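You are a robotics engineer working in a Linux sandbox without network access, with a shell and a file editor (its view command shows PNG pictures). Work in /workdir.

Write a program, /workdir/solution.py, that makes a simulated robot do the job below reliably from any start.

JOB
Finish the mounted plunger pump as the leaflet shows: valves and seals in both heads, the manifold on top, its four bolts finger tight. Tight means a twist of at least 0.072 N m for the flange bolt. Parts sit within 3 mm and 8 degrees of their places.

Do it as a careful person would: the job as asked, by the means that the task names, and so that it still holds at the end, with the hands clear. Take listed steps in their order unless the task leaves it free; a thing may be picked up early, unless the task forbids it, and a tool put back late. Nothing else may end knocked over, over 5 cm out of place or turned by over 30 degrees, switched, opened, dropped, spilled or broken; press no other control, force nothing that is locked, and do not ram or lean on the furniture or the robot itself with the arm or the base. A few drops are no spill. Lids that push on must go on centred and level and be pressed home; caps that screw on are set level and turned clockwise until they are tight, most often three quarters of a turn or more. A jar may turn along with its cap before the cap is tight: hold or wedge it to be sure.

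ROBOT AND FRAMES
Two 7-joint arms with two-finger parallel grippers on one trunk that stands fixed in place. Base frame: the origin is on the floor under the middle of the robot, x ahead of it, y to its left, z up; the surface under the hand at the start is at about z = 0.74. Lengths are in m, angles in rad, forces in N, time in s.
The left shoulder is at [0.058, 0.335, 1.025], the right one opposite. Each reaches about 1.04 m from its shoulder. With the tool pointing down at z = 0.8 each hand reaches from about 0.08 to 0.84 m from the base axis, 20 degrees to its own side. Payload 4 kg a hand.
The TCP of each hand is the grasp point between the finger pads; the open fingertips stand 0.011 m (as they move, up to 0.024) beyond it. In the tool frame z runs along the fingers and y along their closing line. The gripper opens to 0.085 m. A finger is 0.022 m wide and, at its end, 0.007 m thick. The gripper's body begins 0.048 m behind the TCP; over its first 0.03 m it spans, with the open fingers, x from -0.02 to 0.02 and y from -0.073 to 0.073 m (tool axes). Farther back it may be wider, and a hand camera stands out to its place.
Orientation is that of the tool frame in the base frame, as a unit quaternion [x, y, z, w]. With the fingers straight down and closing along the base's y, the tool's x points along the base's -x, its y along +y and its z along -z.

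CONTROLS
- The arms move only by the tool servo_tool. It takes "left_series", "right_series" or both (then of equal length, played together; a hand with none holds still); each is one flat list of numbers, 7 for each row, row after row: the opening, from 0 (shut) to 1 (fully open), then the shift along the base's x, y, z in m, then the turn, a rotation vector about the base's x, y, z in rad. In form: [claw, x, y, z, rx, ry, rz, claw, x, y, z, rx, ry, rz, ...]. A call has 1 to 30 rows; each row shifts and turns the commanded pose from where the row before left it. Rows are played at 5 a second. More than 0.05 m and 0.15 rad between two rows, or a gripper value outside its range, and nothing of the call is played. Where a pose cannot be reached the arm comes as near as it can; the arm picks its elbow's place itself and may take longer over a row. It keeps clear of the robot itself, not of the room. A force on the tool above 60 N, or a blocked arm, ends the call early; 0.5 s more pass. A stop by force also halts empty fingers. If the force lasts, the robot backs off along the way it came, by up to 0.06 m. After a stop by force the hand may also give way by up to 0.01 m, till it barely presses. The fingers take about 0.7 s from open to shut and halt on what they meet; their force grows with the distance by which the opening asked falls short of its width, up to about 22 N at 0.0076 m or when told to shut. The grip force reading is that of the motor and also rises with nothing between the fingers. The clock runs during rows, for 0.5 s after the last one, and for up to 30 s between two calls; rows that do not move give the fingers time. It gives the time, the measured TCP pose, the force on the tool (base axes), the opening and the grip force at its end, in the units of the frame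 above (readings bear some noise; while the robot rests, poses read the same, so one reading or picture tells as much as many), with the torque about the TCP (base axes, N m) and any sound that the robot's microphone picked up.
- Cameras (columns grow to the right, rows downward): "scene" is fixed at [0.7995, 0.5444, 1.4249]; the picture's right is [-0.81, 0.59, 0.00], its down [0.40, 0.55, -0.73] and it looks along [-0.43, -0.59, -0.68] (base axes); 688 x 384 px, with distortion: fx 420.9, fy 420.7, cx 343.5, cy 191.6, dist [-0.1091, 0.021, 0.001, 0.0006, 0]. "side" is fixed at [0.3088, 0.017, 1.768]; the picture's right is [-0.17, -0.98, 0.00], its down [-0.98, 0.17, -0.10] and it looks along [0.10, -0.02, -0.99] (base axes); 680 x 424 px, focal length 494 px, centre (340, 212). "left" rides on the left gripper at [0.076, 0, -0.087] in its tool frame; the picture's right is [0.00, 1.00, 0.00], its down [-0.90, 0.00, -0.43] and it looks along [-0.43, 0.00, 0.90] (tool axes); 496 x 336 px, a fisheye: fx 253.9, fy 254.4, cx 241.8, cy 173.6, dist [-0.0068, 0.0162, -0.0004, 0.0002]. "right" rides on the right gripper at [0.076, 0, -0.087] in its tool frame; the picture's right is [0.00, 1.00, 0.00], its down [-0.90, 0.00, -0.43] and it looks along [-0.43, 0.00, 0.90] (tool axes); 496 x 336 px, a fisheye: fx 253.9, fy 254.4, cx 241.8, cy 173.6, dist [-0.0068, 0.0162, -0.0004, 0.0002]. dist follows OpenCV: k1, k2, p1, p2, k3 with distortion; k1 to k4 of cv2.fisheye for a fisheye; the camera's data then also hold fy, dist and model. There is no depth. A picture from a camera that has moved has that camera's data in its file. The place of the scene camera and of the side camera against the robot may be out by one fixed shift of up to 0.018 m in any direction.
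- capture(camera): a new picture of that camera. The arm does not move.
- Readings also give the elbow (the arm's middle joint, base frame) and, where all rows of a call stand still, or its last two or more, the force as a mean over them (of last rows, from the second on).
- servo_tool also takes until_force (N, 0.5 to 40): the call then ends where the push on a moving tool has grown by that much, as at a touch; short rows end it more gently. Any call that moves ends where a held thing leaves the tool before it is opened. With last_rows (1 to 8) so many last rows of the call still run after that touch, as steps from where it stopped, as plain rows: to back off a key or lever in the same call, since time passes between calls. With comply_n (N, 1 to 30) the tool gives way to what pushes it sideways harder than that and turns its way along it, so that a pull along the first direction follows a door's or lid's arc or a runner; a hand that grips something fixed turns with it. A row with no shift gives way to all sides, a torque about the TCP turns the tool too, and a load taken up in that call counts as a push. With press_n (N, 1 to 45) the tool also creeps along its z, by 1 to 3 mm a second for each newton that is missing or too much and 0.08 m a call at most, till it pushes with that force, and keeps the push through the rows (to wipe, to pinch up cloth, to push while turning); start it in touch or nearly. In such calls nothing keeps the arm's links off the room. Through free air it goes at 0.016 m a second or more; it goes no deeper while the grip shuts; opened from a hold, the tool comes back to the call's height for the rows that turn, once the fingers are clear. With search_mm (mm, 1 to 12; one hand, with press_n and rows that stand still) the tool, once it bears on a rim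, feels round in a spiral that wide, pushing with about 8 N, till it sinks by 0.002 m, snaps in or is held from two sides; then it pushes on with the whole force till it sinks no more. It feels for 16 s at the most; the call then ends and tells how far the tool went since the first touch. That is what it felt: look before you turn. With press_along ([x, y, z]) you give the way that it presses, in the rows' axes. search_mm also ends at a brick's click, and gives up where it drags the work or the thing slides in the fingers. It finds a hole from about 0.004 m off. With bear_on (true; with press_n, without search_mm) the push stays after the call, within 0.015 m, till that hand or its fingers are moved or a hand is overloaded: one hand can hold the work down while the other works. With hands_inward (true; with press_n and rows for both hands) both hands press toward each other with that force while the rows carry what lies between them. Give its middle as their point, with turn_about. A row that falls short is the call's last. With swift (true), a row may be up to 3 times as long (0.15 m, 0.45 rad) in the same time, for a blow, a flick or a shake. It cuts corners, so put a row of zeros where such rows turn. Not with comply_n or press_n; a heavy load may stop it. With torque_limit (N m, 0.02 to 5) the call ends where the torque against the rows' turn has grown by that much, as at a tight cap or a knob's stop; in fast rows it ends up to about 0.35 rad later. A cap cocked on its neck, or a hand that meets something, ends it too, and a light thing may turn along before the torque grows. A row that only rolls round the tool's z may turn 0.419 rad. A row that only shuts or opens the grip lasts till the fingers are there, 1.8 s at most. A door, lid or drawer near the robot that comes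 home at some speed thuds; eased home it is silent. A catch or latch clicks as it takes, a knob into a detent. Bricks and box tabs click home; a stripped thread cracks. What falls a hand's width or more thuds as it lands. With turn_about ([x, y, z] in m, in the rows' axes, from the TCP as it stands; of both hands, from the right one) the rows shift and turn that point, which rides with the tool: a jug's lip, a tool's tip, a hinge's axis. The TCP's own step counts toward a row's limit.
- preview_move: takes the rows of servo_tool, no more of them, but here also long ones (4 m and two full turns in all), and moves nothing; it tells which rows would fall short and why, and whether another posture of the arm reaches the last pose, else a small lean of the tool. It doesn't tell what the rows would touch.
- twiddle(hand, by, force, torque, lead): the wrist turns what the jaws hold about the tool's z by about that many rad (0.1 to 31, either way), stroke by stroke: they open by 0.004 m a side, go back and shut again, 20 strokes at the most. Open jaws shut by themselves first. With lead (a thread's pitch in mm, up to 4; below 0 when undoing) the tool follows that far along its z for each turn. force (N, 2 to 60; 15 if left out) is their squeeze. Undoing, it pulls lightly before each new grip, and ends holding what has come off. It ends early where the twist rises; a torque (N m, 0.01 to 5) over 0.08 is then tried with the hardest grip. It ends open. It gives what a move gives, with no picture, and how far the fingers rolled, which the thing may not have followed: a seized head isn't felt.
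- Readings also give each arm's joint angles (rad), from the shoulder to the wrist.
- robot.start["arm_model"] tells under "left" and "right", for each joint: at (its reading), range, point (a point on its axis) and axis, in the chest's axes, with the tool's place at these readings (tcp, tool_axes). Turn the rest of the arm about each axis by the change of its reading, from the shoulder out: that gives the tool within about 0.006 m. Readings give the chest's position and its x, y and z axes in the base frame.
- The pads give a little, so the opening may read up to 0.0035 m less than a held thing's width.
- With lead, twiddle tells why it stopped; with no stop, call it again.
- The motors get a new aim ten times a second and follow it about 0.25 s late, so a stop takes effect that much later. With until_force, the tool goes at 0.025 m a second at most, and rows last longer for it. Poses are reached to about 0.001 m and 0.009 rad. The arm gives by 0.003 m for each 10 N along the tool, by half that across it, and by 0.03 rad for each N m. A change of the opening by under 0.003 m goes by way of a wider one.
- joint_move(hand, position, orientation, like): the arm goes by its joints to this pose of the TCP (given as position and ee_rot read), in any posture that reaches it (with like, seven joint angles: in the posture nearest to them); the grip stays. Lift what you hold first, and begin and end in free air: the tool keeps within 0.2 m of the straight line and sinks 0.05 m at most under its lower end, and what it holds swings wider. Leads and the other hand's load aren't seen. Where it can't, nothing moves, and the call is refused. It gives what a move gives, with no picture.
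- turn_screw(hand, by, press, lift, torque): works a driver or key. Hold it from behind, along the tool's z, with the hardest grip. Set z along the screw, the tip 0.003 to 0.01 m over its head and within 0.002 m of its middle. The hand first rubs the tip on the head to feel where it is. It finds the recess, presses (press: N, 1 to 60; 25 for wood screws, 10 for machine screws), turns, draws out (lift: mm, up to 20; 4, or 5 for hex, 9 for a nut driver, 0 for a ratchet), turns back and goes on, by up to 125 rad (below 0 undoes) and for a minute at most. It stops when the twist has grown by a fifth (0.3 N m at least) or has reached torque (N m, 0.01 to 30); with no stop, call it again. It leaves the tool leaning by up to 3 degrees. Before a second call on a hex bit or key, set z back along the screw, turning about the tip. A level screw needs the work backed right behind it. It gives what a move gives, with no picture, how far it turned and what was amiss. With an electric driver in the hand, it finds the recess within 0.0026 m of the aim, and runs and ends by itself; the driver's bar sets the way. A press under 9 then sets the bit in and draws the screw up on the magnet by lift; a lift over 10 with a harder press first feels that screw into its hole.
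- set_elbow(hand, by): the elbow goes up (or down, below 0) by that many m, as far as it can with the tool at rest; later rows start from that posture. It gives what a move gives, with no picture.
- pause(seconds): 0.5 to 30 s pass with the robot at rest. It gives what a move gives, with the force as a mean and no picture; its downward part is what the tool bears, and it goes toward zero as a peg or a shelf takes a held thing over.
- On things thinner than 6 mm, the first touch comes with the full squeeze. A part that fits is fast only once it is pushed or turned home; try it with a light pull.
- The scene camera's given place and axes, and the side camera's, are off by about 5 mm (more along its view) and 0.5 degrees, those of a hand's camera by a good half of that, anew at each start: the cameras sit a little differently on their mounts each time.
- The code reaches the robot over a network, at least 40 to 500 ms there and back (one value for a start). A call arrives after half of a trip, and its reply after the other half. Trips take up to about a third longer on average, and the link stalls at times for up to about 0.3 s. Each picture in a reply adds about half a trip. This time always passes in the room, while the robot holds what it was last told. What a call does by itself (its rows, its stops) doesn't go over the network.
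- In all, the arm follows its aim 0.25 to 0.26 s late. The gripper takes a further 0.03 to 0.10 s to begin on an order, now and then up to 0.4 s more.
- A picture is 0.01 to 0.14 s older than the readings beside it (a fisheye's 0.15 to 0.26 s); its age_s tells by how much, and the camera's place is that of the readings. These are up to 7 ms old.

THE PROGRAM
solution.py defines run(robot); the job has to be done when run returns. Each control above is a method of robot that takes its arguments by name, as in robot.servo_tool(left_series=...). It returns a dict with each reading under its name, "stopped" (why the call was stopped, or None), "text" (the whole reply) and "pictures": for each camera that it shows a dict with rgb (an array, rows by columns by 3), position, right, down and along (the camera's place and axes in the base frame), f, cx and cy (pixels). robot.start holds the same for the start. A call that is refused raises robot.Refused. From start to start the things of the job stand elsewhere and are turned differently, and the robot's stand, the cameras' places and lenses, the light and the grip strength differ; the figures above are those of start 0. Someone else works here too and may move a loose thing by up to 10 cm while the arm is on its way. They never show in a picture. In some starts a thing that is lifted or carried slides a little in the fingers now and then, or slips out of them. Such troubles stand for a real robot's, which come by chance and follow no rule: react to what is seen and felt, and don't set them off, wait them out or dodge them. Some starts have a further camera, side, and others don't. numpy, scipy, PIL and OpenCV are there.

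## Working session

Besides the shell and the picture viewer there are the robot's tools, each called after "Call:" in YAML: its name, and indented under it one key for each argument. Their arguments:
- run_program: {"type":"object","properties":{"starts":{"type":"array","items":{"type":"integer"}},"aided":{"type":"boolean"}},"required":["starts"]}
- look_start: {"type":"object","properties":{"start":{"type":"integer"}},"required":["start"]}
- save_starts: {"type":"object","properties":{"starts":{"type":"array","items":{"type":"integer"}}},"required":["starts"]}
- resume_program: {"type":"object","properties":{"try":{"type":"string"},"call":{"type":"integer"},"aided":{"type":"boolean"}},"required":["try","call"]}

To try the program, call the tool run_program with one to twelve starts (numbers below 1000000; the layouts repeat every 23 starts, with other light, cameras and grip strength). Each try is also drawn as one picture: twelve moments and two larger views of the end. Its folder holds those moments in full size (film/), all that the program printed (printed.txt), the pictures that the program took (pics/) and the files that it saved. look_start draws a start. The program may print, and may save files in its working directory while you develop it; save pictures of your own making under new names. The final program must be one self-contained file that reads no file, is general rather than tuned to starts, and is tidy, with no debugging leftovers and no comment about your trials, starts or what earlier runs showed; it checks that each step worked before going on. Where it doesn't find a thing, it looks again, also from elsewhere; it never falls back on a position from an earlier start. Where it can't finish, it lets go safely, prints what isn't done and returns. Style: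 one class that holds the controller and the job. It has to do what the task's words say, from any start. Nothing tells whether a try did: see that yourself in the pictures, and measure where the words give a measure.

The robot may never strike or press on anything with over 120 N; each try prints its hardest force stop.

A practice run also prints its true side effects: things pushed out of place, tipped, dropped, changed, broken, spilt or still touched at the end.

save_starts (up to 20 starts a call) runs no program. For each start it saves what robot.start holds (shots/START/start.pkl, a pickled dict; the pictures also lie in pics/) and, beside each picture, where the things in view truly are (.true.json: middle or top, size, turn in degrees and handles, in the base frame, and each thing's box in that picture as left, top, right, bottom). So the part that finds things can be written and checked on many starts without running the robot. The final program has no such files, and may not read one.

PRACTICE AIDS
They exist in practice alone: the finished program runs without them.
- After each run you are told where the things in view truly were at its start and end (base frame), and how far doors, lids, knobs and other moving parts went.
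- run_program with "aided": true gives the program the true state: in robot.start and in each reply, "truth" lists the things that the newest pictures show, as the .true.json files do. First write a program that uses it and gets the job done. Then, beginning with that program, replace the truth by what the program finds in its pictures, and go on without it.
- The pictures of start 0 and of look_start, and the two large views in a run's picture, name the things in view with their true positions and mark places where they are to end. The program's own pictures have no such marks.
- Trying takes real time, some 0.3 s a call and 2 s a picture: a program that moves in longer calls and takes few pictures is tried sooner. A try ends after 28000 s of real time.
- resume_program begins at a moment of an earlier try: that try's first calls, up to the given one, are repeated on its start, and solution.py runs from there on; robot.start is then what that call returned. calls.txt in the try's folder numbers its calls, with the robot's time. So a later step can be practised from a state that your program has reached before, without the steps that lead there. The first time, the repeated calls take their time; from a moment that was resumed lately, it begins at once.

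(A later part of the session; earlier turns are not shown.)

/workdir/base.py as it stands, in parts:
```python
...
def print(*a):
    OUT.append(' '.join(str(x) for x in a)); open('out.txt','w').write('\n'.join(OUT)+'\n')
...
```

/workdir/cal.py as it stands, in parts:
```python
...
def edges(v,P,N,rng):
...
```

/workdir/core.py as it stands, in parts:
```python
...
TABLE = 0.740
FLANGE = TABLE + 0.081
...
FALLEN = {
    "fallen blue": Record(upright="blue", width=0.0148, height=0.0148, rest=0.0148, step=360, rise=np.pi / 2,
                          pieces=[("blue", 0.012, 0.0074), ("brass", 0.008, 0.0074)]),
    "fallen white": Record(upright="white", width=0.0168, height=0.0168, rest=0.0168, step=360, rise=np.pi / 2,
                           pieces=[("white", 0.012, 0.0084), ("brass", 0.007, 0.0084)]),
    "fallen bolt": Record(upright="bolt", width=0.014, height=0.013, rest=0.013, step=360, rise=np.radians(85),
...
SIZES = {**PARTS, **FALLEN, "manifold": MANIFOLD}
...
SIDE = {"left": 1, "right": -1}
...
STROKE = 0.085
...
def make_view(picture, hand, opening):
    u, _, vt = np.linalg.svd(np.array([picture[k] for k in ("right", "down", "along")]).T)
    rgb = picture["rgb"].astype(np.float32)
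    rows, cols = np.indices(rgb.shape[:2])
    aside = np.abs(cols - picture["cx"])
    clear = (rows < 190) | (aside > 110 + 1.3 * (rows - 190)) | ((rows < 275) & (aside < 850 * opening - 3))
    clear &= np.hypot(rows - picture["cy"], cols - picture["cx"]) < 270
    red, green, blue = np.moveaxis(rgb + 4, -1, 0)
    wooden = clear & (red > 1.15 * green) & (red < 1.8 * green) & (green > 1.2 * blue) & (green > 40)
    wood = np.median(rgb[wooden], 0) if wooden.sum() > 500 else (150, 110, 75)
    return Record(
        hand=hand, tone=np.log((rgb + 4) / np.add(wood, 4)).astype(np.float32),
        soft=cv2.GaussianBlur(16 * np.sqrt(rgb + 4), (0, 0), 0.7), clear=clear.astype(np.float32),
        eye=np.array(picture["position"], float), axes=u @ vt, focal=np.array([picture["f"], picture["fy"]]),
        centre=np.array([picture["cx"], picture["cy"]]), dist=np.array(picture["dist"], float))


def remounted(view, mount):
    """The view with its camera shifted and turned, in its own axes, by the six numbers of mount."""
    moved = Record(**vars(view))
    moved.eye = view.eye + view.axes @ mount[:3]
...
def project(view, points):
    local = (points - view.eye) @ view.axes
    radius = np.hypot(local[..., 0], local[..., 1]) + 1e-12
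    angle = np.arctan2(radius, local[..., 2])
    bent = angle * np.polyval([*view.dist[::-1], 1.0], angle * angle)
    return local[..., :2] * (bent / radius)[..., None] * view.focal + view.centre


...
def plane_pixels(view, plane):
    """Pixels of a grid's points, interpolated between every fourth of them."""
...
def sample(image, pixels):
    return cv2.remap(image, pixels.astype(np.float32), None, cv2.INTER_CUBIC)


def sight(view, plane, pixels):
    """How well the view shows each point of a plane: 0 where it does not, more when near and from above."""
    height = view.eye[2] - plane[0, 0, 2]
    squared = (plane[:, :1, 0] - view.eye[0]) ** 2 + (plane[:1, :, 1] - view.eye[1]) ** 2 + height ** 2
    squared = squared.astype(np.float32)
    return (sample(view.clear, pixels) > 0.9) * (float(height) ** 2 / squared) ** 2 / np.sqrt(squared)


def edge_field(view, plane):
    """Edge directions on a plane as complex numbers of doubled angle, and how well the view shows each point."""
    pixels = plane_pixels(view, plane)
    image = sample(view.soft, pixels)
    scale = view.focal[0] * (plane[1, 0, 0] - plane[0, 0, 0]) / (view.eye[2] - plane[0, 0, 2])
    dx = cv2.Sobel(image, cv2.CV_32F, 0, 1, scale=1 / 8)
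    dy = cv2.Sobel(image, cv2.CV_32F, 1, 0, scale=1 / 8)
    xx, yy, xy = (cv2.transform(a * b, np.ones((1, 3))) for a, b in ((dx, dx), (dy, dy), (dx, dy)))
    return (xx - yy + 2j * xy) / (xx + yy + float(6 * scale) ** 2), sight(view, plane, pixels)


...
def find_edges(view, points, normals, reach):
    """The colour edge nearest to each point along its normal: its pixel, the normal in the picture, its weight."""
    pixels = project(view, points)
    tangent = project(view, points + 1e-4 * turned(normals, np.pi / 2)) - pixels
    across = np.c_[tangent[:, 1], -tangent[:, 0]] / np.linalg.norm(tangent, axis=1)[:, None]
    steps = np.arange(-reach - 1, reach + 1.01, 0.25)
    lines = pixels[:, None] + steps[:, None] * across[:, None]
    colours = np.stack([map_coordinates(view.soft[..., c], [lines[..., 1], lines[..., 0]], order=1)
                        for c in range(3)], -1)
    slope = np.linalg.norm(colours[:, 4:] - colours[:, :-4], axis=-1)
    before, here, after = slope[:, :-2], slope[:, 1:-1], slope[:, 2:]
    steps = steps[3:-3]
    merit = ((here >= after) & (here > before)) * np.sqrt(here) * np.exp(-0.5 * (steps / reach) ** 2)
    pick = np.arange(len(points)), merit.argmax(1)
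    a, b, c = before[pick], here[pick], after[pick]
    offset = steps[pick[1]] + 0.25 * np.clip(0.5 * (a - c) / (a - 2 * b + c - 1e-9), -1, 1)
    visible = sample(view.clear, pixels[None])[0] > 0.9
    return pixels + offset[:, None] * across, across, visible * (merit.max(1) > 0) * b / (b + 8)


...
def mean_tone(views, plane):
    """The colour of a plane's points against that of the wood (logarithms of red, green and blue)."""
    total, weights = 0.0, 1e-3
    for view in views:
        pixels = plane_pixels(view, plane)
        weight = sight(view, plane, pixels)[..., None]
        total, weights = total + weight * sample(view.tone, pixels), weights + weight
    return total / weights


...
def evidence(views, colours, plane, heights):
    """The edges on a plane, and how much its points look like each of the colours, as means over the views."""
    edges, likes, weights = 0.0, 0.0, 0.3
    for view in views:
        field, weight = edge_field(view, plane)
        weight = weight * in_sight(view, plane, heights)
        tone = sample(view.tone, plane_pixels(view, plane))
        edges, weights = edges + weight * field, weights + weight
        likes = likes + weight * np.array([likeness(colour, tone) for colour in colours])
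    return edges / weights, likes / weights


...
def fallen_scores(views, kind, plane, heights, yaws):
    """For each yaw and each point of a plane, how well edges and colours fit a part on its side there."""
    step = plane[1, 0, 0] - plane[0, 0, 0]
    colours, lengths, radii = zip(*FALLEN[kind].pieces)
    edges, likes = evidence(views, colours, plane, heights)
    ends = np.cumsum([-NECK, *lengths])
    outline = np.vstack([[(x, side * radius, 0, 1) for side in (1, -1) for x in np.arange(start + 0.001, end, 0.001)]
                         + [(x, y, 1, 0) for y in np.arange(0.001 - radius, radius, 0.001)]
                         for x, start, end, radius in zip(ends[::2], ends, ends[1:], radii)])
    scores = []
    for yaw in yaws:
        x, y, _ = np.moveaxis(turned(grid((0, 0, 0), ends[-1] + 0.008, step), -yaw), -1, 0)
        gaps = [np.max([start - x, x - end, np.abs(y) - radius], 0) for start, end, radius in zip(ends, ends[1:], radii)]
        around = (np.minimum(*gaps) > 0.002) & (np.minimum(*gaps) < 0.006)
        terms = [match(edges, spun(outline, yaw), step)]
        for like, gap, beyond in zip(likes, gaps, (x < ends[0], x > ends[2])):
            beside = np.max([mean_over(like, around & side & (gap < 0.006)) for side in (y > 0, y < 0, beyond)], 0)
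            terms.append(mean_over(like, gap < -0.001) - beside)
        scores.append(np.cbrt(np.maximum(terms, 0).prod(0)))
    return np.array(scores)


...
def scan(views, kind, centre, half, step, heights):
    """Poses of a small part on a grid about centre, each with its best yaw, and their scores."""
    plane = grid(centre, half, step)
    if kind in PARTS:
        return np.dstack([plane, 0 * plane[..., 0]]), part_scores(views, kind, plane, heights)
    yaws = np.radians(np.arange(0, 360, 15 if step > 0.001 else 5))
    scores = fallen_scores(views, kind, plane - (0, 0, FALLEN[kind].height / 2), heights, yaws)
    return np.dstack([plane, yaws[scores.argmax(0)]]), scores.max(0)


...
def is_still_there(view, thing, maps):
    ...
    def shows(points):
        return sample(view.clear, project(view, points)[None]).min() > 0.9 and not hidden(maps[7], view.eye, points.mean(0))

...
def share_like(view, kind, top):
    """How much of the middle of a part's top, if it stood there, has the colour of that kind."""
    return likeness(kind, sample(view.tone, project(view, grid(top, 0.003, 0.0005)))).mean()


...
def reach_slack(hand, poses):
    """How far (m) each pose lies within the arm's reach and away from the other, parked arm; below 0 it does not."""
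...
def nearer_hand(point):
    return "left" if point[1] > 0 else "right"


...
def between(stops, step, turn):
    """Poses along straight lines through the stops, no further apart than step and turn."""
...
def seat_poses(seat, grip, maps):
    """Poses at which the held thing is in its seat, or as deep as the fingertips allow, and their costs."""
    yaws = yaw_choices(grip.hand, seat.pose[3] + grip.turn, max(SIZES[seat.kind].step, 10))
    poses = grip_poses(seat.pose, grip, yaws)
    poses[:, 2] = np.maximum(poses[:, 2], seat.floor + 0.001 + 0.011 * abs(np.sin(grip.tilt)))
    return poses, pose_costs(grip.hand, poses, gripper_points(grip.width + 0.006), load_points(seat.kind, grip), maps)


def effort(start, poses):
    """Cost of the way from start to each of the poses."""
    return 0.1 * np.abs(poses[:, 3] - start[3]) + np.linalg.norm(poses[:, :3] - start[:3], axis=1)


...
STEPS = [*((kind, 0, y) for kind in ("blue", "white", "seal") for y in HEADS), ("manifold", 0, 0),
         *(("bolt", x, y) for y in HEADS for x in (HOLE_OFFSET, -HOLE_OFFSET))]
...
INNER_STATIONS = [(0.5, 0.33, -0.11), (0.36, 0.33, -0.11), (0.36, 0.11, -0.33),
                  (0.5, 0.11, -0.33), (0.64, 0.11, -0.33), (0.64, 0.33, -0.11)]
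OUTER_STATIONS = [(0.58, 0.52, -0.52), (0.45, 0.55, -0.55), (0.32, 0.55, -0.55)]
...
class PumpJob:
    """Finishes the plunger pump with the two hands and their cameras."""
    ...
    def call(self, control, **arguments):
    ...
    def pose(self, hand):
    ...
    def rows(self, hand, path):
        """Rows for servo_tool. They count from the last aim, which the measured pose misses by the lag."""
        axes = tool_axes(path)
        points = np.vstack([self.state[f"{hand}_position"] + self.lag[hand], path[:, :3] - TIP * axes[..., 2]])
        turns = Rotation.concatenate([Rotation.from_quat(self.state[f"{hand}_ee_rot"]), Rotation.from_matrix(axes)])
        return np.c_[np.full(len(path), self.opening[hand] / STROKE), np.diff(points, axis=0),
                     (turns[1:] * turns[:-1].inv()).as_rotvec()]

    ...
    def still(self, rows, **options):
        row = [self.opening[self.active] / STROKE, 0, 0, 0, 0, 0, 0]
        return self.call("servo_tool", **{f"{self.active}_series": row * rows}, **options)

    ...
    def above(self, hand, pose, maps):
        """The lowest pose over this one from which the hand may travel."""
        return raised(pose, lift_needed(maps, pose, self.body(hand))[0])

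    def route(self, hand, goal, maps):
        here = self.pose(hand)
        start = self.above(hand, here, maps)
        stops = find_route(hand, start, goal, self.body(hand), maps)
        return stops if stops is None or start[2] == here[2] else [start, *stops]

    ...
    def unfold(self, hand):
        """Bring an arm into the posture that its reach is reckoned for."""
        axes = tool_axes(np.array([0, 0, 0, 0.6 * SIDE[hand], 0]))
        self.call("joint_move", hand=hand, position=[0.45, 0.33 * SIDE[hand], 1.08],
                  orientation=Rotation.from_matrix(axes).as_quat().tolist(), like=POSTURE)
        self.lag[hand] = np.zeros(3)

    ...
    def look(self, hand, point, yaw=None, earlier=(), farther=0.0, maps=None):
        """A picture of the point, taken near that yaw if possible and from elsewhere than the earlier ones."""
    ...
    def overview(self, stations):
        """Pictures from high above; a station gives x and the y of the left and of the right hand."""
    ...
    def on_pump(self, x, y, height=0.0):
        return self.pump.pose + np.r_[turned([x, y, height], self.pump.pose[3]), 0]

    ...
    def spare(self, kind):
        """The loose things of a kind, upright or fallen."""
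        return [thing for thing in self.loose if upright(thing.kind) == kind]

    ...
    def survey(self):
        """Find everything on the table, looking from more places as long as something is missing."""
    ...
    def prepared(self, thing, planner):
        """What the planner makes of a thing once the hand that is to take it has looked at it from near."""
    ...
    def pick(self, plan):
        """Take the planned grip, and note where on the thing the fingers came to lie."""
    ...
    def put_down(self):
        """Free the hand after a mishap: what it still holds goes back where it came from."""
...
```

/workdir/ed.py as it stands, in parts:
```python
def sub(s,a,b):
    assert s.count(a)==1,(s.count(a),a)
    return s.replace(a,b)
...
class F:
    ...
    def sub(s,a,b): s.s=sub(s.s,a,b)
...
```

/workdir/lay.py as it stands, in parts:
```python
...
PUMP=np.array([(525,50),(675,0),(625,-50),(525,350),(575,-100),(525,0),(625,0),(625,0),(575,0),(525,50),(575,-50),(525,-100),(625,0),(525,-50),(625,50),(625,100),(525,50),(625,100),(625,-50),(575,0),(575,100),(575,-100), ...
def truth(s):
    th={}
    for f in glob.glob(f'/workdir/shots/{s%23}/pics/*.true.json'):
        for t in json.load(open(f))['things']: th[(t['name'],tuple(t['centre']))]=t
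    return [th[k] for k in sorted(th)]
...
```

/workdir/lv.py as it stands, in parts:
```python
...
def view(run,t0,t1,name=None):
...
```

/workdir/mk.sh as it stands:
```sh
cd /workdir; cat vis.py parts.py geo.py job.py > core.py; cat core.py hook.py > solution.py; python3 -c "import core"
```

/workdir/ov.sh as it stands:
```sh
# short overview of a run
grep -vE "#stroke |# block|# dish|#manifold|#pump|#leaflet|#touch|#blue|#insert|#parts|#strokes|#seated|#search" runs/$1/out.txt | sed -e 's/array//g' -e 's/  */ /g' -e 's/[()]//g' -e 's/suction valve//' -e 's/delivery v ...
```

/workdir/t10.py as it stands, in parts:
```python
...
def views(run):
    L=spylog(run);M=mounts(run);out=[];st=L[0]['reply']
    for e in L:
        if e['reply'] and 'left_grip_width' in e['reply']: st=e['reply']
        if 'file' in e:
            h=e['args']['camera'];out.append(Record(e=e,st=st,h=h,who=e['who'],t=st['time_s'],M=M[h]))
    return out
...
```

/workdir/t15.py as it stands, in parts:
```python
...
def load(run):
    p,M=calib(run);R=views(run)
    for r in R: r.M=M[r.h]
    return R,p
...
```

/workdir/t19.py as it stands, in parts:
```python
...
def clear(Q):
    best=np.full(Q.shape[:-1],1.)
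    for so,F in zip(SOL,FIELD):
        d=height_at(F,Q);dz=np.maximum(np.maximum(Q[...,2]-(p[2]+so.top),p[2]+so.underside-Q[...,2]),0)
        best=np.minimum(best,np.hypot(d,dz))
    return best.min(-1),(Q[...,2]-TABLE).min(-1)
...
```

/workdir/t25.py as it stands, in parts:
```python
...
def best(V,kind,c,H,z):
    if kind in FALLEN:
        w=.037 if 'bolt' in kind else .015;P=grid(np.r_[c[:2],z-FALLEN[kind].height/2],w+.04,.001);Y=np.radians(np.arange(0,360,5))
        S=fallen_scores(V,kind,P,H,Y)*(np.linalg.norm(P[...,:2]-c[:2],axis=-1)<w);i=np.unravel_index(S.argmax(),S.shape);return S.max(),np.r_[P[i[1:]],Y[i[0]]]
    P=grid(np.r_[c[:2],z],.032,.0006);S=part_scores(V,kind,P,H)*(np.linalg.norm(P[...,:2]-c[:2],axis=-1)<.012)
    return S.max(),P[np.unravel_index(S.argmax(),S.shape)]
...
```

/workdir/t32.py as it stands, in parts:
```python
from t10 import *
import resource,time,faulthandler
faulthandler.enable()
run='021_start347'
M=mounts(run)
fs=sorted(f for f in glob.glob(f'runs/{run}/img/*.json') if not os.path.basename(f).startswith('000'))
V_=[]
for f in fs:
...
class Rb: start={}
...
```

View /tmp/a.png

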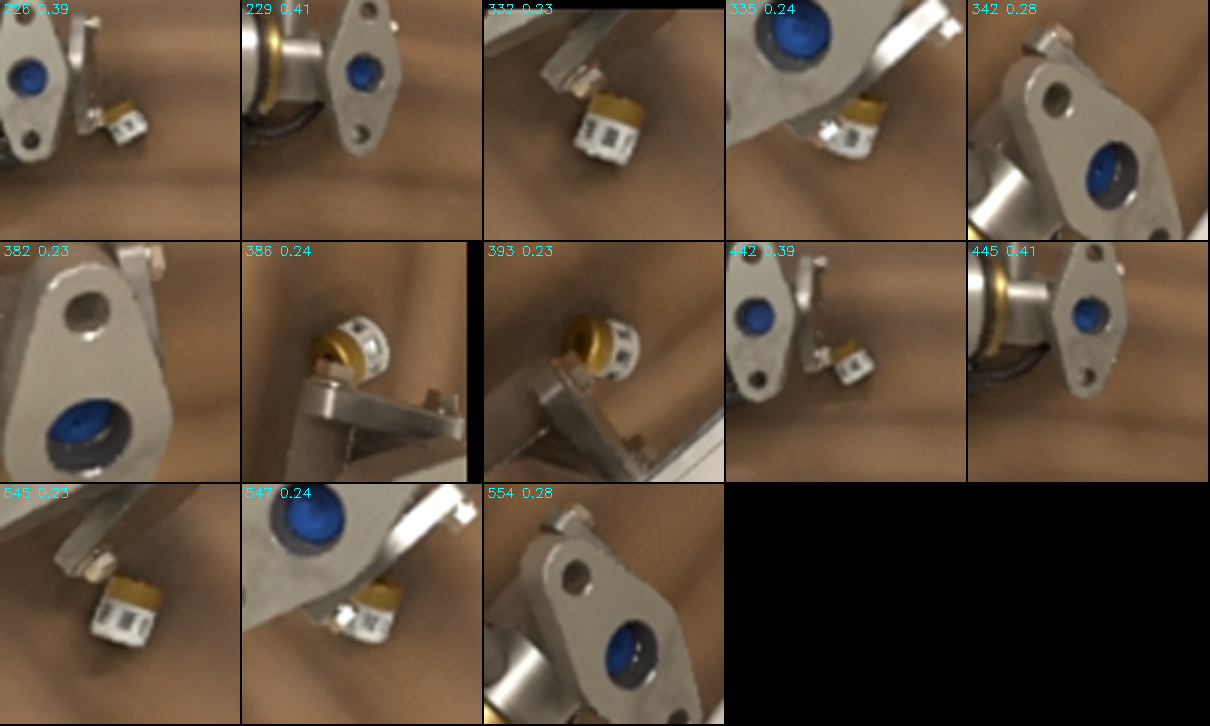

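```bash
cd /workdir; for r in runs/0*; do if [ -f $r/out.txt ] && ! grep -q "class DropJob\|inject\|drop.py" $r/solution.py 2>/dev/null; then n=$(grep -c "left the tool\|slipped out" $r/out.txt); echo "$r $n $(tail -1 $r/out.txt | cut -c1-60)"; fi; done | awk '$2>0 || 1' | cut -c6-90 | tail -75; cat drop.py | head -30
```

```text
011_start115 0 [  308.7] 0.021 0.008 [ 3 22 22] t0 w14.7 [ 3 23 22] t1 w14.
011_start120 0 [  364.5] 0.021 0.008 [ 2 21 22] t1 w14.8 [ 2 22 21] t0 w14.
011_start138 0 [  360.0] 0.021 0.008 [ 2 23 21] t0 w14.7 [ 2 23 21] t0 w14.
011_start161 0 [  325.3] 0.021 0.008 [ 4 21 21] t0 w14.5 [ 4 20 20] t0 w14.
012_start115 0 
012_start161 0 [  424.5] bolt [ -1  -1 -56] t85 w0.0 [   0    1 -122] t85 w
012_start184 0 
012_start207 0 
013_start116 0 [  137.8] shot 330 20
013_start132 0 
013_start133 0 [  211.8] {'name': 'flange bolt', 'centre': [0.579, -0.375, 
014_start1 0 [  167.7] [[-0.464, 0.003, -0.03, 2.004, -0.002, 1.134, 2.00
014_start132 0 [  168.9] [[-0.293, 0.003, 0.15, 2.014, 0.0, 1.124, 2.021], 
014_start22 0 [  184.0] [[-0.257, -0.007, 0.18, 2.009, 0.002, 1.138, 2.0],
014_start3 0 
015_start232 0 
015_start233 1 [  505.9] Not finished: the left hand did not arrive (stoppe
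015_start237 1 [  385.5] Not finished: the right hand did not arrive (stopp
015_start238 1 [  470.2] Not finished: the right hand did not arrive (stopp
015_start240 1 [  430.8] Not finished: the right hand did not arrive (stopp
015_start241 1 [  512.2] Not finished: the right hand did not arrive (stopp
015_start242 0 
015_start244 1 [  553.5] Not finished: the right hand did not arrive (stopp
015_start245 1 [  754.6] The hand is not clear: the right hand did not arri
015_start247 1 [  477.6] Not finished: the right hand did not arrive (stopp
015_start248 1 [  433.1] Not finished: the right hand did not arrive (stopp
015_start249 0 
016_start255 0 [ 1111.0] The pump is finished.
016_start256 0 [ 1027.4] The pump is finished.
016_start260 0 [  987.4] The pump is finished.
016_start261 0 [ 1092.0] The pump is finished.
016_start263 0 [  958.5] The pump is finished.
016_start264 2 [  303.1] Not finished: the left hand did not arrive (stoppe
016_start265 0 [ 1045.5] The pump is finished.
016_start267 0 [ 2522.9] Not finished: a flange bolt is not fitted.
016_start268 0 [ 1081.2] The pump is finished.
016_start270 0 [  992.7] The pump is finished.
016_start271 0 [ 1002.6] The pump is finished.
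016_start272 0 [  987.2] The pump is finished.
017_start276 0 [  256.8] The pump is finished.
017_start281 0 [  273.0] The pump is finished.
017_start283 0 [  267.4] The pump is finished.
017_start285 0 [  271.2] The pump is finished.
017_start289 0 [  279.8] The pump is finished.
017_start296 0 [  253.7] The pump is finished.
018_start299 1 [  827.6] Not finished (too many attempts at one step). Stil
018_start300 0 [  789.6] Not finished (too many attempts at one step). Stil
018_start304 1 [  854.4] Not finished (too many attempts at one step). Stil
018_start306 1 [ 1320.4] Not finished (too many attempts at one step). Stil
018_start308 1 [  747.4] Not finished (too many attempts at one step). Stil
018_start312 1 [  818.2] Not finished (too many attempts at one step). Stil
018_start319 1 [  796.7] Not finished (too many attempts at one step). Stil
018_start323 0 [  702.4] Not finished (too many attempts at one step). Stil
019_start299 1 [  459.4] Not finished (too many attempts at one step). Stil
019_start300 1 [  790.1] Not finished (too many attempts at one step). Stil
019_start304 4 [ 1176.8] The pump is finished.
019_start308 2 [  443.0] The hand is not clear: the left hand did not arriv
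019_start312 1 [  648.3] Not finished (too many attempts at one step). Stil
019_start319 2 [  442.2] The hand is not clear: the left hand did not arriv
020_start300 1 [ 1381.1] The pump is finished.
020_start308 2 [  837.4] Not finished (too many attempts at one step). Stil
020_start319 3 [ 1190.9] Not finished (too many attempts at one step). Stil
020_start323 0 [ 1159.3] The pump is finished.
021_start345 0 [  985.0] The pump is finished.
021_start347 0 [   92.2] #manifold [ 0.4055 -0.1291  0.764  -0.192 ] 0.58
021_start348 0 [ 1012.2] The pump is finished.
021_start349 1 [ 1287.7] Not finished (too many attempts at one step). Stil
021_start350 0 [  938.5] The pump is finished.
021_start351 0 [ 1063.6] The pump is finished.
021_start352 0 [ 1031.3] The pump is finished.
021_start353 0 [ 1087.0] The pump is finished.
021_start354 0 [  926.9] The pump is finished.
021_start355 0 [  966.7] The pump is finished.
021_start356 0 [ 1002.6] The pump is finished.
021_start362 0 [ 1057.5] The pump is finished.

_lower=PumpJob.lower
def _dropping(self,seat):
    if not hasattr(self,'rng'):
        self.rng=np.random.default_rng(int(abs(self.state['left_position'][0])*1e5));self.dropped=set()
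    if self.pump.pose[0]<.66 and seat.floor==FLANGE and seat.kind in PARTS and seat.kind not in self.dropped:
        self.dropped.add(seat.kind)
        grip,maps=self.held.grip,self.maps()
        poses,costs=seat_poses(seat,grip,maps);goal=poses[np.argmin(np.minimum(costs,20)+effort(self.pose(grip.hand),poses)+100*(reach_slack(grip.hand,poses)<0))]
        stops=self.route(grip.hand,self.above(grip.hand,goal,maps),maps)
        path=np.vstack(between([self.pose(grip.hand),*np.repeat(stops,3,axis=0)],.04,.135))[:30]
        k=self.rng.integers(3,6);rows=self.rows(grip.hand,path[:k+3]);rows[k:,0]=(SIZES[seat.kind].width+.004)/STROKE
        self.call("servo_tool",**{grip.hand+"_series":rows.ravel().tolist()});self.still(3)
        print('#drop',seat.kind,k,path[min(k,len(path)-1)].round(3))
    return _lower(self,seat)
PumpJob.lower=_dropping
ATTEMPTS=3
```

```bash
cd /workdir; for r in 016_start264 020_start300 ; do echo == $r; sh ov.sh $r 150 | grep -B3 -A3 "left the tool"; done; echo; cat slips.py | head -20; for r in runs/016_* runs/021_* runs/020_start300 runs/020_start323; do grep -H "#search" $r/out.txt | cut -c10-130; done | head -40
```

```text
== 016_start264
[ 149.2] #located blue [ 0.3011, 0.281 , 0.7601, -0. ], [0.7, 0.2, 0.1]
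[ 149.2] #plan blue 0.08 [0.301 0.281 0.75 1.745 0. ] left t0.000 t1.571 o0.000 d0.010 o0.029 c0.000
[ 158.1] #at pick [-0.1 -0.1 -0.2 2.4 1.3] 0.0148
[ 162.1] Trying again: the left hand did not arrive stopped in row 14 left hand: the held thing left the tool; the commanded pose is now the measured 
[ 217.6] #located blue None
[ 219.9] #located blue None
[ 224.0] #located blue [ 0.4186, 0.1776, 0.7641, -0. ], [-0.6, -0. , 0.1]
--
[ 288.5] #plan blue 0.09 [0.365 0.443 0.75 0.611 0. ] left t0.000 t1.571 o0.000 d0.010 o0.029 c0.000
[ 301.8] #at pick [ 0.8 0.2 4.3 -1.5 1.9] 0.0
[ 301.8] Trying again: the blue  is not between the fingers.
[ 303.1] Not finished: the left hand did not arrive stopped in row 3 left hand: the held thing left the tool; the commanded pose is now the measured o
== 020_start300
[ 253.6] #located white [ 0.787 , 0.3345, 0.7594, -0. ], [2.3, 1.6, 0.4], 'white'
[ 253.6] #plan white 1.49 [ 0.787 0.335 0.75 2.967 -0.262] left t-0.262 t1.571 o0.000 d0.009 w0.017 o0.031 c1.309
[ 263.7] #at pick [ 0.9 -0.1 0.4 -4.9 0.2] 0.0166
[ 267.6] Trouble: the left hand did not arrive stopped in row 16 left hand: the held thing left the tool; the commanded pose is now the measured one.
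[ 324.4] #located white [0.7678, 0.2477, 0.7568, 1.309 ], [ 6. , 6. , -2.2], 'fallen white'
[ 343.0] #located fallen white [0.7678, 0.2477, 0.7568, 1.309 ], [0., 0., 0.], 'fallen white'
[ 343.0] #plan fallen_white 4.64 [ 0.762 0.249 0.745 2.88 -0.262] left t-0.262 t1.571 o0.006 d0.011 w0.019 o0.027 c3.509

import dev,glob,os,sys,numpy as np
from scipy.spatial.transform import Rotation
np.set_printoptions(precision=1,suppress=True,linewidth=200)
def rel(r,h,name=None):
    A=Rotation.from_quat(r[h+'_ee_rot']).as_matrix();p=np.array(r[h+'_position'])+.024*A[:,2]
    T=[x for x in r.get('truth') or [] if (x['name']==name if name else any(k in x['name'] for k in('valve','seal','manifold','flange')) and 'dish' not in x['name'])]
    if not T: return None
    x=min(T,key=lambda x:np.linalg.norm(np.array(x['centre'])-p)-(.02 if 'manif' in x['name'] else 0))
    return x,(np.array(x['centre'])-p)@A*1000
tot=0
for d in sorted(glob.glob('runs/'+sys.argv[1])):
    L=dev.spylog(os.path.basename(d));held=None;n=0;ev=[]
    for e in L:
        r=e['reply'];w=e.get('who','')
        if not r or e['name']!='servo_tool': continue
        h='left' if 'left_series' in e['args'] else 'right'
        if w.startswith('still<set_opening<pick') and 'slide' not in w:
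            held=rel(r,h) if r[h+'_grip_width']>.005 else None;n+=1
        elif held and 'travel<lower' in w:
            now=rel(r,h,held[0]['name'])
start255/out.txt:[  212.9] #search [ 1.8 -0.1 -0.6  7.5  0. ] : it sank and bears again, or is held from two sides; the c
start255/out.txt:[  285.6] #search [ 0.4 -0.  -0.8  0.4  1.4] : it sank and bears again, or is held from two sides; the c
start255/out.txt:[  365.8] #search [ 0.4 -1.6 -1.  -0.9 -2.3] : it sank and bears again, or is held from two sides; the c
start255/out.txt:[  410.9] #search [-0.6 -0.7 -0.7  3.2 -0. ] ): it sank and bears again, or is held from two sides; the 
start255/out.txt:[  577.9] #search [  0.9   0.2  -2.  -10.7 -14.3] 
start256/out.txt:[  307.2] #search [ -1.2   0.1  -1.2  -2.2 -13.5] : it sank and bears again, or is held from two sides; 
start256/out.txt:[  372.9] #search [ -0.1   1.1  -0.3 -15.5 -10.5] 
start256/out.txt:[  536.9] #search [-0.1 -0.7 -0.4 -1.6 -1.5] : it sank and bears again, or is held from two sides; the c
start260/out.txt:[  204.5] #search [0.2 0.6 0.6 2.7 5.9] ): it sank and bears again, or is held from two sides; the com
start260/out.txt:[  264.0] #search [-0.2 -0.1 -1.  -3.1  1.7] : it sank and bears again, or is held from two sides; the c
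start260/out.txt:[  308.4] #search [ 0.9  0.2 -1.3 -0.3  2.4] : it sank and bears again, or is held from two sides; the c
start260/out.txt:[  406.6] #search [-0.1  1.9 -1.6 -2.8 -5.4] ): it sank and bears again, or is held from two sides; the 
start261/out.txt:[  238.8] #search [0.7 0.3 0.1 2.2 2.3] : it sank and bears again, or is held from two sides; the comm
start261/out.txt:[  327.0] #search [-0.2 -0.4 -1.1  6.5  1.4] 
start261/out.txt:[  392.4] #search [-1.  -1.8 -0.1  3.6 -0.1] ): it sank and bears again, or is held from two sides; the 
start263/out.txt:[  252.0] #search [-0.   0.1 -1.   6.2  0.4] : it sank and bears again, or is held from two sides; the c
start265/out.txt:[  285.8] #search [ 0.1 -0.8  0.  -1.9  5.8] : it sank and bears again, or is held from two sides; the c
start265/out.txt:[  477.4] #search [-0.8  0.2 -1.4 -0.   7.2] ): it sank and bears again, or is held from two sides; the 
start265/out.txt:[  568.8] #search [ -1.6  -0.7  -0.8  -2.8 -12.1] : it sank and bears again, or is held from two sides; 
start267/out.txt:[  158.4] #search [-1.7 -1.5 -0.7  5.4  0.2] ): it sank and bears again, or is held from two sides; the 
start267/out.txt:[  243.6] #search [-1.8  0.5 -0.7 -0.9 -8.9] : it sank and bears again, or is held from two sides; the c
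start267/out.txt:[  291.4] #search [-1.5 -0.1 -0.7  1.6 -2.8] : it sank and bears again, or is held from two sides; the c
start267/out.txt:[  381.5] #search [-0.8 -0.5 -1.   1.4 -6.8] : it sank and bears again, or is held from two sides; the c
start267/out.txt:[  464.3] #search [ -3.9  -0.4  -0.1   0.6 -11.3] : it sank and bears again, or is held from two sides; 
start267/out.txt:[  753.9] #search [ -0.1  -0.6  -1.   -4.4 -22.8] ): it sank and bears again, or is held from two sides;
start267/out.txt:[ 1503.4] #search [ 0.2 -3.3  0.9 -9.2  7.3] ): it sank and bears again, or is held from two sides; the 
start268/out.txt:[  189.0] #search [ 0.9 -0.4 -0.6 -0.1 -0. ] : it sank and bears again, or is held from two sides; the c
start268/out.txt:[  226.4] #search [ 0.2  0.5 -0.6  4.2  1. ] : it sank and bears again, or is held from two sides; the c
start268/out.txt:[  298.4] #search [ 0.4 -0.7 -1.   2.6 -0.5] : it sank and bears again, or is held from two sides; the c
start268/out.txt:[  334.9] #search [ 1.3  0.2 -1.2 -2.1  4.4] : it sank and bears again, or is held from two sides; the c
start270/out.txt:[  251.6] #search [ 1.2  0.3 -1.2 -2.  -3.9] 
start271/out.txt:[  229.0] #search [ 0.2  0.4 -0.6 12.9 -3.4] : it sank and bears again, or is held from two sides; the c
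start272/out.txt:[  394.5] #search [  0.1  -1.7  -0.   -2.2 -22.6] ): it sank and bears again, or is held from two sides;
start345/out.txt:[  131.0] #search [-1.4 -0.1 -0.5  9.2  0.8] ): it sank and bears again, or is held from two sides; the 
start345/out.txt:[  191.5] #search [-0.7 -0.2  0.4  4.1  2.6] : it sank and bears again, or is held from two sides; the c
start345/out.txt:[  223.0] #search [ 0.3 -0.1  0.6 -3.4 -2.8] : it sank and bears again, or is held from two sides; the c
start345/out.txt:[  295.3] #search [-0.1  1.7 -0.9 -4.7  5.5] 
start345/out.txt:[  335.5] #search [-0.5 -2.1 -0.1 -4.  -7.1] ): it sank and bears again, or is held from two sides; the 
start345/out.txt:[  409.2] #search [ -1.7   1.5  -1.1 -11.4 -18.4] 
start345/out.txt:[  516.3] #search [-0.7  1.8 -1.2  0.6 10. ] : it sank and bears again, or is held from two sides; the c
```

```bash
cd /workdir; tail -45 runs/015_start245/solution.py | head -5; diff <(sed -n '/^def run(robot)/,$p' runs/015_start245/solution.py | sed '/development harness/,$d') /dev/null | head -50; tail -12 runs/015_start245/out.txt | cut -c1-170; cat fake.py
```

```text
            self.park()
        except RuntimeError as trouble:
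            print(f"The hand is not clear: {trouble}.")


1,4d0
< def run(robot):
<     PumpJob(robot).run()
< 
< 
[  644.4] # block [ 0.5545 -0.198   0.768   0.    ] 0.78
[  644.4] # dish [0.49   0.3705 0.753  0.    ] 0.73
[  644.4] #parts bolt [ 0.568 -0.05 ] 0.64 bolt [ 0.659 -0.121] 0.58 bolt [ 0.598 -0.085] 0.46 bolt [0.593 0.036] 0.42 bolt [0.663 0.05 ] 0.40 white [ 0.742 -0.142] 0.31
[  697.8] # block [ 0.5545 -0.198   0.768   0.    ] 0.7
[  697.8] # dish [0.493  0.3705 0.753  0.    ] 0.74
[  697.8] #parts bolt [ 0.659 -0.122] 0.57 bolt [ 0.568 -0.052] 0.57 bolt [0.593 0.041] 0.36 white [ 0.742 -0.144] 0.33 bolt [ 0.6   -0.088] 0.32 bolt [0.593 0.16 ] 0.31
[  731.4] #located bolt (array([ 0.6573, -0.1237,  0.7815,  0.6834]), array([-1.9, -1.3, -0.5]))
[  731.4] #plan bolt 0.37 [ 0.657 -0.124  0.771 -4.029  0.   ] right t0.000 t1.571 o0.000 d0.011 o0.027 c0.000
[  740.0] #at pick [-0.8 -1.   0.4 -1.5 -1.8] 0.0129
[  747.7] #insert [-0.3 -0.9  0.2  3.5  4.5]
[  752.3] Not finished: the right hand did not arrive (out of reach).
[  754.6] The hand is not clear: the right hand did not arrive (stopped in row 8 (right hand): the held thing left the tool; the commanded pose is now the measured one).
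# kinematic stand-in to exercise the planner offline: perception comes from the truth
import sys,time,numpy as np,pickle
import core
from core import *
from lay import truth,PUMP
def world(s):
    T=[Record(kind='pump',pose=np.r_[PUMP[s],FLANGE,0])]
    for t in truth(s):
        n=t['name'];c=np.array(t['centre'][:2]);a=np.radians(t['yaw']);u=np.array([np.cos(a),np.sin(a)]);top=t['foot_top_z'][1]
        k=[k for k in('blue','white','seal','block','bolt','dish','manifold','leaflet') if k in n][0]
        p={'manifold':np.r_[c-.0155*u,.764,a+np.pi/2],'leaflet':np.r_[c-turned([.0965,0],a+np.pi/2),TABLE,a+np.pi/2],'bolt':np.r_[c,top,a+np.pi/6]}.get(k,np.r_[c,top,a])
        T.append(Record(kind=k,pose=p))
    return T
class Robot:
    Refused=ValueError
    def __init__(s,n):
        s.start={k:v for k,v in pickle.load(open(f'shots/{n%23}/start.pkl','rb')).items() if k!='pictures'};s.st=dict(s.start);s.t=0;s.held=0.015;s.pics=0;s.tw=0
    def joint_move(s,hand,position,orientation,like):
        s.st[hand+'_position']=np.array(position);s.st[hand+'_ee_rot']=np.array(orientation);return dict(s.st,stopped=None)
    def servo_tool(s,**k):
        if 'torque_limit' in k:
            s.tw+=1
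            if s.tw%4 in(3,0):
                for h in SIDE:
                    if h+'_series' in k: s.st[h+'_grip_width']=.0133
                return dict(s.st,stopped='torque')
        for h in SIDE:
            if h+'_series' in k:
                R=np.reshape(k[h+'_series'],(-1,7));assert len(R)<=30
                for r in R:
                    assert np.linalg.norm(r[1:4])<=.05 and np.linalg.norm(r[4:])<=(.15 if r[1:4].any() else .419),r
                    s.st[h+'_position']=np.add(s.st[h+'_position'],r[1:4]);s.st[h+'_ee_rot']=(Rotation.from_rotvec(r[4:])*Rotation.from_quat(s.st[h+'_ee_rot'])).as_quat()
                s.st[h+'_grip_width']=r[0]*.085 or s.held
        s.t+=.2*len(R)+.8;return dict(s.st,stopped=None)
    def capture(s,camera):
        s.pics+=1;s.t+=.4;A=Rotation.from_quat(s.st[camera+'_ee_rot']).as_matrix()
        return dict(pictures={camera:Record(eye=s.st[camera+'_position']+A@[.076,0,-.087],hand=camera)})
def play(n,T,log=False):
    R=Robot(n);J=PumpJob(R);out=[]
    core.print=lambda *a:out.append(' '.join(map(str,a)))
    core.make_view=lambda p,*a:p;J.mounted=lambda v:v
    def fp(v): J.pump=T[0];J.fixed+=[t for t in T if t.kind in('pump','leaflet')]+[Record(kind="edges", pose=J.on_pump(0, 0, KERB - FLANGE))];return True
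    def rt(v):
        if not J.loose and not J.fitted: J.loose=[t for t in T if t.kind not in('pump','leaflet')]
        return True
    J.find_pump=fp;J.read_table=rt;core.calibrate=lambda v,p:(p,J.mounts,np.ones(len(v)));core.ATTEMPTS=1
    core.locate_part=lambda v,p,*a:p;core.locate_manifold=lambda v,g,*a:Record(kind='manifold',pose=g);core.locate_block=lambda v,g:Record(kind='block',pose=g);core.is_still_there=lambda *a:True;core.share_like=lambda *a:1
    pk,tc,sw=J.pick,J.touch,J.put_away
    def pick(p): R.held=p.grip.width if p.cost<np.inf else 0;return pk(p)
    def touch(*a,**k): h=R.held;R.held=0;tc(*a,**k);R.held=h;return 0
    def stow(b,k,*a): out.append('#away:'+k.replace(' ','_'));sw(b,k,*a);out.append(f'#put {b.pose.round(3)}')
    J.pick=pick;J.touch=touch;J.put_away=stow;t=time.time()
    J.run()
    if log: print('\n'.join(o for o in out if o.startswith(('#plan','#put','#room','#slid'))))
    print(n,round(R.t),R.pics,round(time.time()-t),[o for o in out if o.startswith(('Tro','Try','The h'))][:2],' '.join(o.split()[1][:2]+o.split()[2] if o[1]=='p' else o if o[1]=='r' else o.split()[0] for o in out if o.startswith(('#away','#slid','#room')) or o.startswith('#plan') and float(o.split()[2])>2.5),[o.split()[-2] for o in out if o.startswith('#strokes')],flush=True)
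if __name__=='__main__':
  for n in map(int,sys.argv[1:]): play(n,world(n),len(sys.argv)==2)
```

```bash
cd /workdir; cat > t34.py <<'E'
import sys,glob,pickle,numpy as np,os
from lay import truth,PUMP
for d in sorted(glob.glob('runs/'+sys.argv[1])):
    if not os.path.exists(d+'/log.pkl'): continue
    n=int(d.split('start')[1]);L=pickle.load(open(d+'/log.pkl','rb'));P=np.array(PUMP[n%23])
    T0=truth(n%23);seen={}
    for e in L:
        for t in (e['reply'] or {}).get('truth') or []:
            if e['name']=='capture' and 'overview' in e['who'] and any(k in t['name'] for k in('valve','seal','flange')) and 'dish' not in t['name']:
                if all(np.linalg.norm(np.subtract(t['centre'],u['centre']))>.004 for u in T0) : seen[(t['name'],*np.round(t['centre'],2))]=t
    print(d[5:],[(t['name'].split()[0] if 'seal' not in t['name'] else 'seal',*np.rint((np.array(t['centre'])-np.r_[P,.74])*1000).astype(int).tolist(),t.get('tilt')) for t in seen.values() if not(abs(abs(t['centre'][1]-P[1])-.121)<.003 and t['centre'][2]>.8)])
E
python t34.py '01[589]*'; python t34.py '02[01]*'; python t34.py '016*264'
```

```text
015_start232 []
015_start233 [('blue', -192, 295, 10, 0)]
015_start237 []
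015_start238 []
015_start240 []
015_start241 []
015_start242 []
015_start244 []
015_start245 [('flange', -275, -545, 21, 0), ('flange', -387, -703, -719, 180)]
015_start247 []
015_start248 []
015_start249 []
018_start299 [('blue', -172, 14, 8, 90)]
018_start300 []
018_start304 [('blue', -120, 144, 8, 90)]
018_start306 [('blue', 121, 596, 7, 91)]
018_start308 [('blue', 21, 272, 8, 90), ('blue', 80, 364, 7, 90)]
018_start312 [('blue', -153, 243, 7, 90), ('blue', -153, 201, 10, 0)]
018_start319 [('blue', -164, 265, 8, 90), ('blue', -187, 393, 7, 90)]
018_start323 []
019_start299 [('blue', -137, 32, 7, 90), ('white', -169, 47, 10, 0)]
019_start300 [('blue', 14, 240, 10, 0), ('flange', -46, -277, 27, 0), ('flange', -45, -325, 27, 0)]
019_start304 [('blue', -179, 87, 10, 0), ('white', 71, 285, 10, 0), ('flange', -221, -424, 21, 0)]
019_start308 [('blue', 61, 334, 8, 90), ('white', -160, 219, 9, 90)]
019_start312 [('blue', -118, 106, 10, 180)]
019_start319 [('blue', -189, 265, 8, 90), ('white', -202, 132, 8, 90)]
020_start300 [('blue', -243, 2, 10, 0), ('white', 93, 247, 9, 90)]
020_start308 [('blue', 48, 230, 8, 90), ('white', -204, 241, 9, 180)]
020_start319 [('blue', -191, 196, 8, 90), ('white', -244, 192, 10, 0), ('seal', 8, 294, 12, 151)]
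020_start323 [('blue', -271, -42, 10, 0)]
021_start345 []
021_start347 []
021_start348 []
021_start349 [('white', 27, 150, 9, 90)]
021_start350 []
021_start351 []
021_start352 []
021_start353 [('blue', -44, 472, 10, 0)]
021_start354 []
021_start355 [('white', 196, 175, 10, 0)]
021_start356 []
021_start362 []
016_start264 [('blue', -109, 276, 12, 90), ('blue', -163, 542, 8, 90)]
```

```bash
cd /workdir; cat ed.py; cat > e5.py <<'E'
from ed import F
with F('vis.py') as f:
    f.sub('''    wood = np.median(rgb[wooden], 0) if wooden.sum() > 500 else (150, 110, 75)
    return Record(
        hand=hand, tone=np.log((rgb + 4) / np.add(wood, 4)).astype(np.float32),
        soft=cv2.GaussianBlur(16 * np.sqrt(rgb + 4), (0, 0), 0.7), clear=clear.astype(np.float32),
        eye=np.array(picture["position"], float), axes=u @ vt, focal=np.array([picture["f"], picture["fy"]]),
        centre=np.array([picture["cx"], picture["cy"]]), dist=np.array(picture["dist"], float))
''','''    wood = np.median(rgb[wooden], 0) if wooden.sum() > 500 else (150, 110, 75)
    return Record(
        hand=hand, rgb=picture["rgb"], wood=np.float32(wood), clear=clear,
        eye=np.array(picture["position"], float), axes=u @ vt, focal=np.array([picture["f"], picture["fy"]]),
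        centre=np.array([picture["cx"], picture["cy"]]), dist=np.array(picture["dist"], float))


def softened(view):
    """The picture with its grain evened out, for finding edges."""
    return cv2.GaussianBlur(16 * np.sqrt(np.float32(view.rgb) + 4), (0, 0), 0.7)
''')
    f.sub('''def sight(view, plane, pixels):''','''def tones(view, pixels):
    """The colours at these pixels against that of the wood (logarithms of red, green and blue)."""
    return sample(np.log((np.float32(view.rgb) + 4) / (view.wood + 4)), pixels)


def is_clear(view, pixels):
    """Which pixels lie in the picture and off the fingers."""
    return sample(np.float32(view.clear), pixels) > 0.9


def sight(view, plane, pixels):''')
    f.sub('(sample(view.clear, pixels) > 0.9) *','is_clear(view, pixels) *')
    f.sub('sample(view.soft, pixels)','sample(softened(view), pixels)')
    f.sub('''    colours = np.stack([map_coordinates(view.soft[..., c], [lines[..., 1], lines[..., 0]], order=1)
                        for c in range(3)], -1)''','''    colours = np.stack([map_coordinates(channel, [lines[..., 1], lines[..., 0]], order=1)
                        for channel in cv2.split(softened(view))], -1)''')
    f.sub('sample(view.clear, pixels[None])[0] > 0.9','is_clear(view, pixels[None])[0]')
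    f.sub('''    """The colour of a plane's points against that of the wood (logarithms of red, green and blue)."""
''','''    """The tones of a plane's points, as means over the views."""
''')
    f.sub('sample(view.tone, pixels)','tones(view, pixels)')
with F('parts.py') as f:
    f.sub('sample(view.tone, plane_pixels(view, plane))','tones(view, plane_pixels(view, plane))')
    f.sub('sample(view.clear, project(view, points)[None]).min() > 0.9 and','is_clear(view, project(view, points)[None]).all() and')
    f.sub('sample(view.tone, project(','tones(view, project(')
    f.sub('''    """For each yaw and each point of a plane, how well edges and colours fit a part on its side there."""''','''    """For each point of a plane, how well edges and colours fit a part on its side there, and at which yaw best."""''')
    f.sub('''    scores = []
    for yaw in yaws:''','''    best_scores, best_yaws = np.zeros((2, *plane.shape[:2]))
    for yaw in yaws:''')
    f.sub('''        scores.append(np.cbrt(np.maximum(terms, 0).prod(0)))
    return np.array(scores)''','''        scores = np.cbrt(np.maximum(terms, 0).prod(0))
        best_yaws[scores > best_scores] = yaw
        best_scores = np.maximum(best_scores, scores)
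    return best_scores, best_yaws''')
    f.sub('''    scores = fallen_scores(views, kind, plane - (0, 0, FALLEN[kind].height / 2), heights, yaws)
    return np.dstack([plane, yaws[scores.argmax(0)]]), scores.max(0)''','''    scores, yaws = fallen_scores(views, kind, plane - (0, 0, FALLEN[kind].height / 2), heights, yaws)
    return np.dstack([plane, yaws]), scores''')
E
python e5.py; sh mk.sh; grep -n "\.tone\b\|\.soft\b\|\.clear\b" core.py; python t32.py; python -c "
import core,resource;print(resource.getrusage(0).ru_maxrss/1e3)"
```

```text
def sub(s,a,b):
    assert s.count(a)==1,(s.count(a),a)
    return s.replace(a,b)
def cut(s,a,b,new):
    i=s.index(a);j=s.index(b,i) if b else len(s)
    return s[:i]+new+s[j:]
class F:
    def __init__(s,n): s.n=n
    def __enter__(s): s.s=open(s.n).read();return s
    def sub(s,a,b): s.s=sub(s.s,a,b)
    def cut(s,a,b,new): s.s=cut(s.s,a,b,new)
    def __exit__(s,t,*a):
        if t is None: open(s.n,'w').write(s.s)
139:    return sample(np.float32(view.clear), pixels) > 0.9
# block [ 0.5555 -0.3496  0.768   0.    ] 0.85
# dish [0.635  0.2744 0.753  0.    ] 0.69
#manifold [ 0.4055 -0.1291  0.764  -0.192 ] 0.58
#parts blue [0.628 0.112] 0.84 blue [0.526 0.015] 0.81 white [0.551 0.082] 0.92 white [0.508 0.217] 0.91 seal [0.671 0.244] 0.75 seal [0.679 0.29 ] 0.71 bolt [ 0.411 -0.32 ] 0.75 bolt [ 0.724 -0.327] 0.74 bolt [ 0.628 -0.233] 0.74 bolt [ 0.593 -0.233] 0.73
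True 22.838356494903564 312.344
93.36
```

```bash
cd /workdir; cat > land.py <<'E'

def _assemble(self):
    rng=np.random.default_rng(int(abs(self.state['left_position'][0])*1e5))
    for hand in sorted(SIDE, key=lambda hand: SIDE[hand] * self.state[f"{hand}_position"][1]): self.unfold(hand)
    self.survey()
    for kind,x,y in STEPS:
        if kind=='manifold': continue
        try:
            seat=Record(kind=kind,pose=np.r_[self.pump.pose[:2]+(x,y),FLANGE+SIZES[kind].seat,0],floor=FLANGE)
            thing=self.plan(self.spare(kind),[seat]).thing
            try:
                plan=self.prepared(thing,lambda:self.plan([thing],[seat]))
                self.pick(plan)
            finally: self.loose=[o for o in self.loose if o is not thing]
            grip,maps=self.held.grip,self.maps()
            poses,costs=seat_poses(seat,grip,maps);goal=poses[np.argmin(np.minimum(costs,20)+effort(self.pose(grip.hand),poses)+100*(reach_slack(grip.hand,poses)<0))]
            stops=self.route(grip.hand,self.above(grip.hand,goal,maps),maps)
            path=np.vstack(between([self.pose(grip.hand),*np.repeat(stops,3,axis=0)],.04,.135))[:30]
            k=rng.integers(3,max(len(path)-2,4));rows=self.rows(grip.hand,path[:k+4]);rows[k:,0]=(SIZES[kind].width+.004)/STROKE
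            self.call("servo_tool",**{grip.hand+"_series":rows.ravel().tolist()});self.opening[grip.hand]=.034;self.still(5);self.held=None
            print('#drop',kind,k,len(path),(self.pose(grip.hand)-np.r_[self.pump.pose[:2],TABLE,0,0]).round(3))
        except Exception as e:
            print('skip',kind,repr(e)[:80]);self.held=None
            try: self.put_down()
            except RuntimeError: pass
    self.overview(INNER_STATIONS);self.overview(OUTER_STATIONS)
    for side in (-1, 1):
        for x, y in ((0.07, 0.08), (0, 0.18), (-0.06, 0.12), (-0.13, 0.07)):
            spot = self.on_pump(x, side * y, -0.07)
            self.look(nearer_hand(spot), spot, farther=0.08)
PumpJob.assemble=_assemble
E
cat core.py land.py hook.py > solution.py
```

```text
(no output)
```

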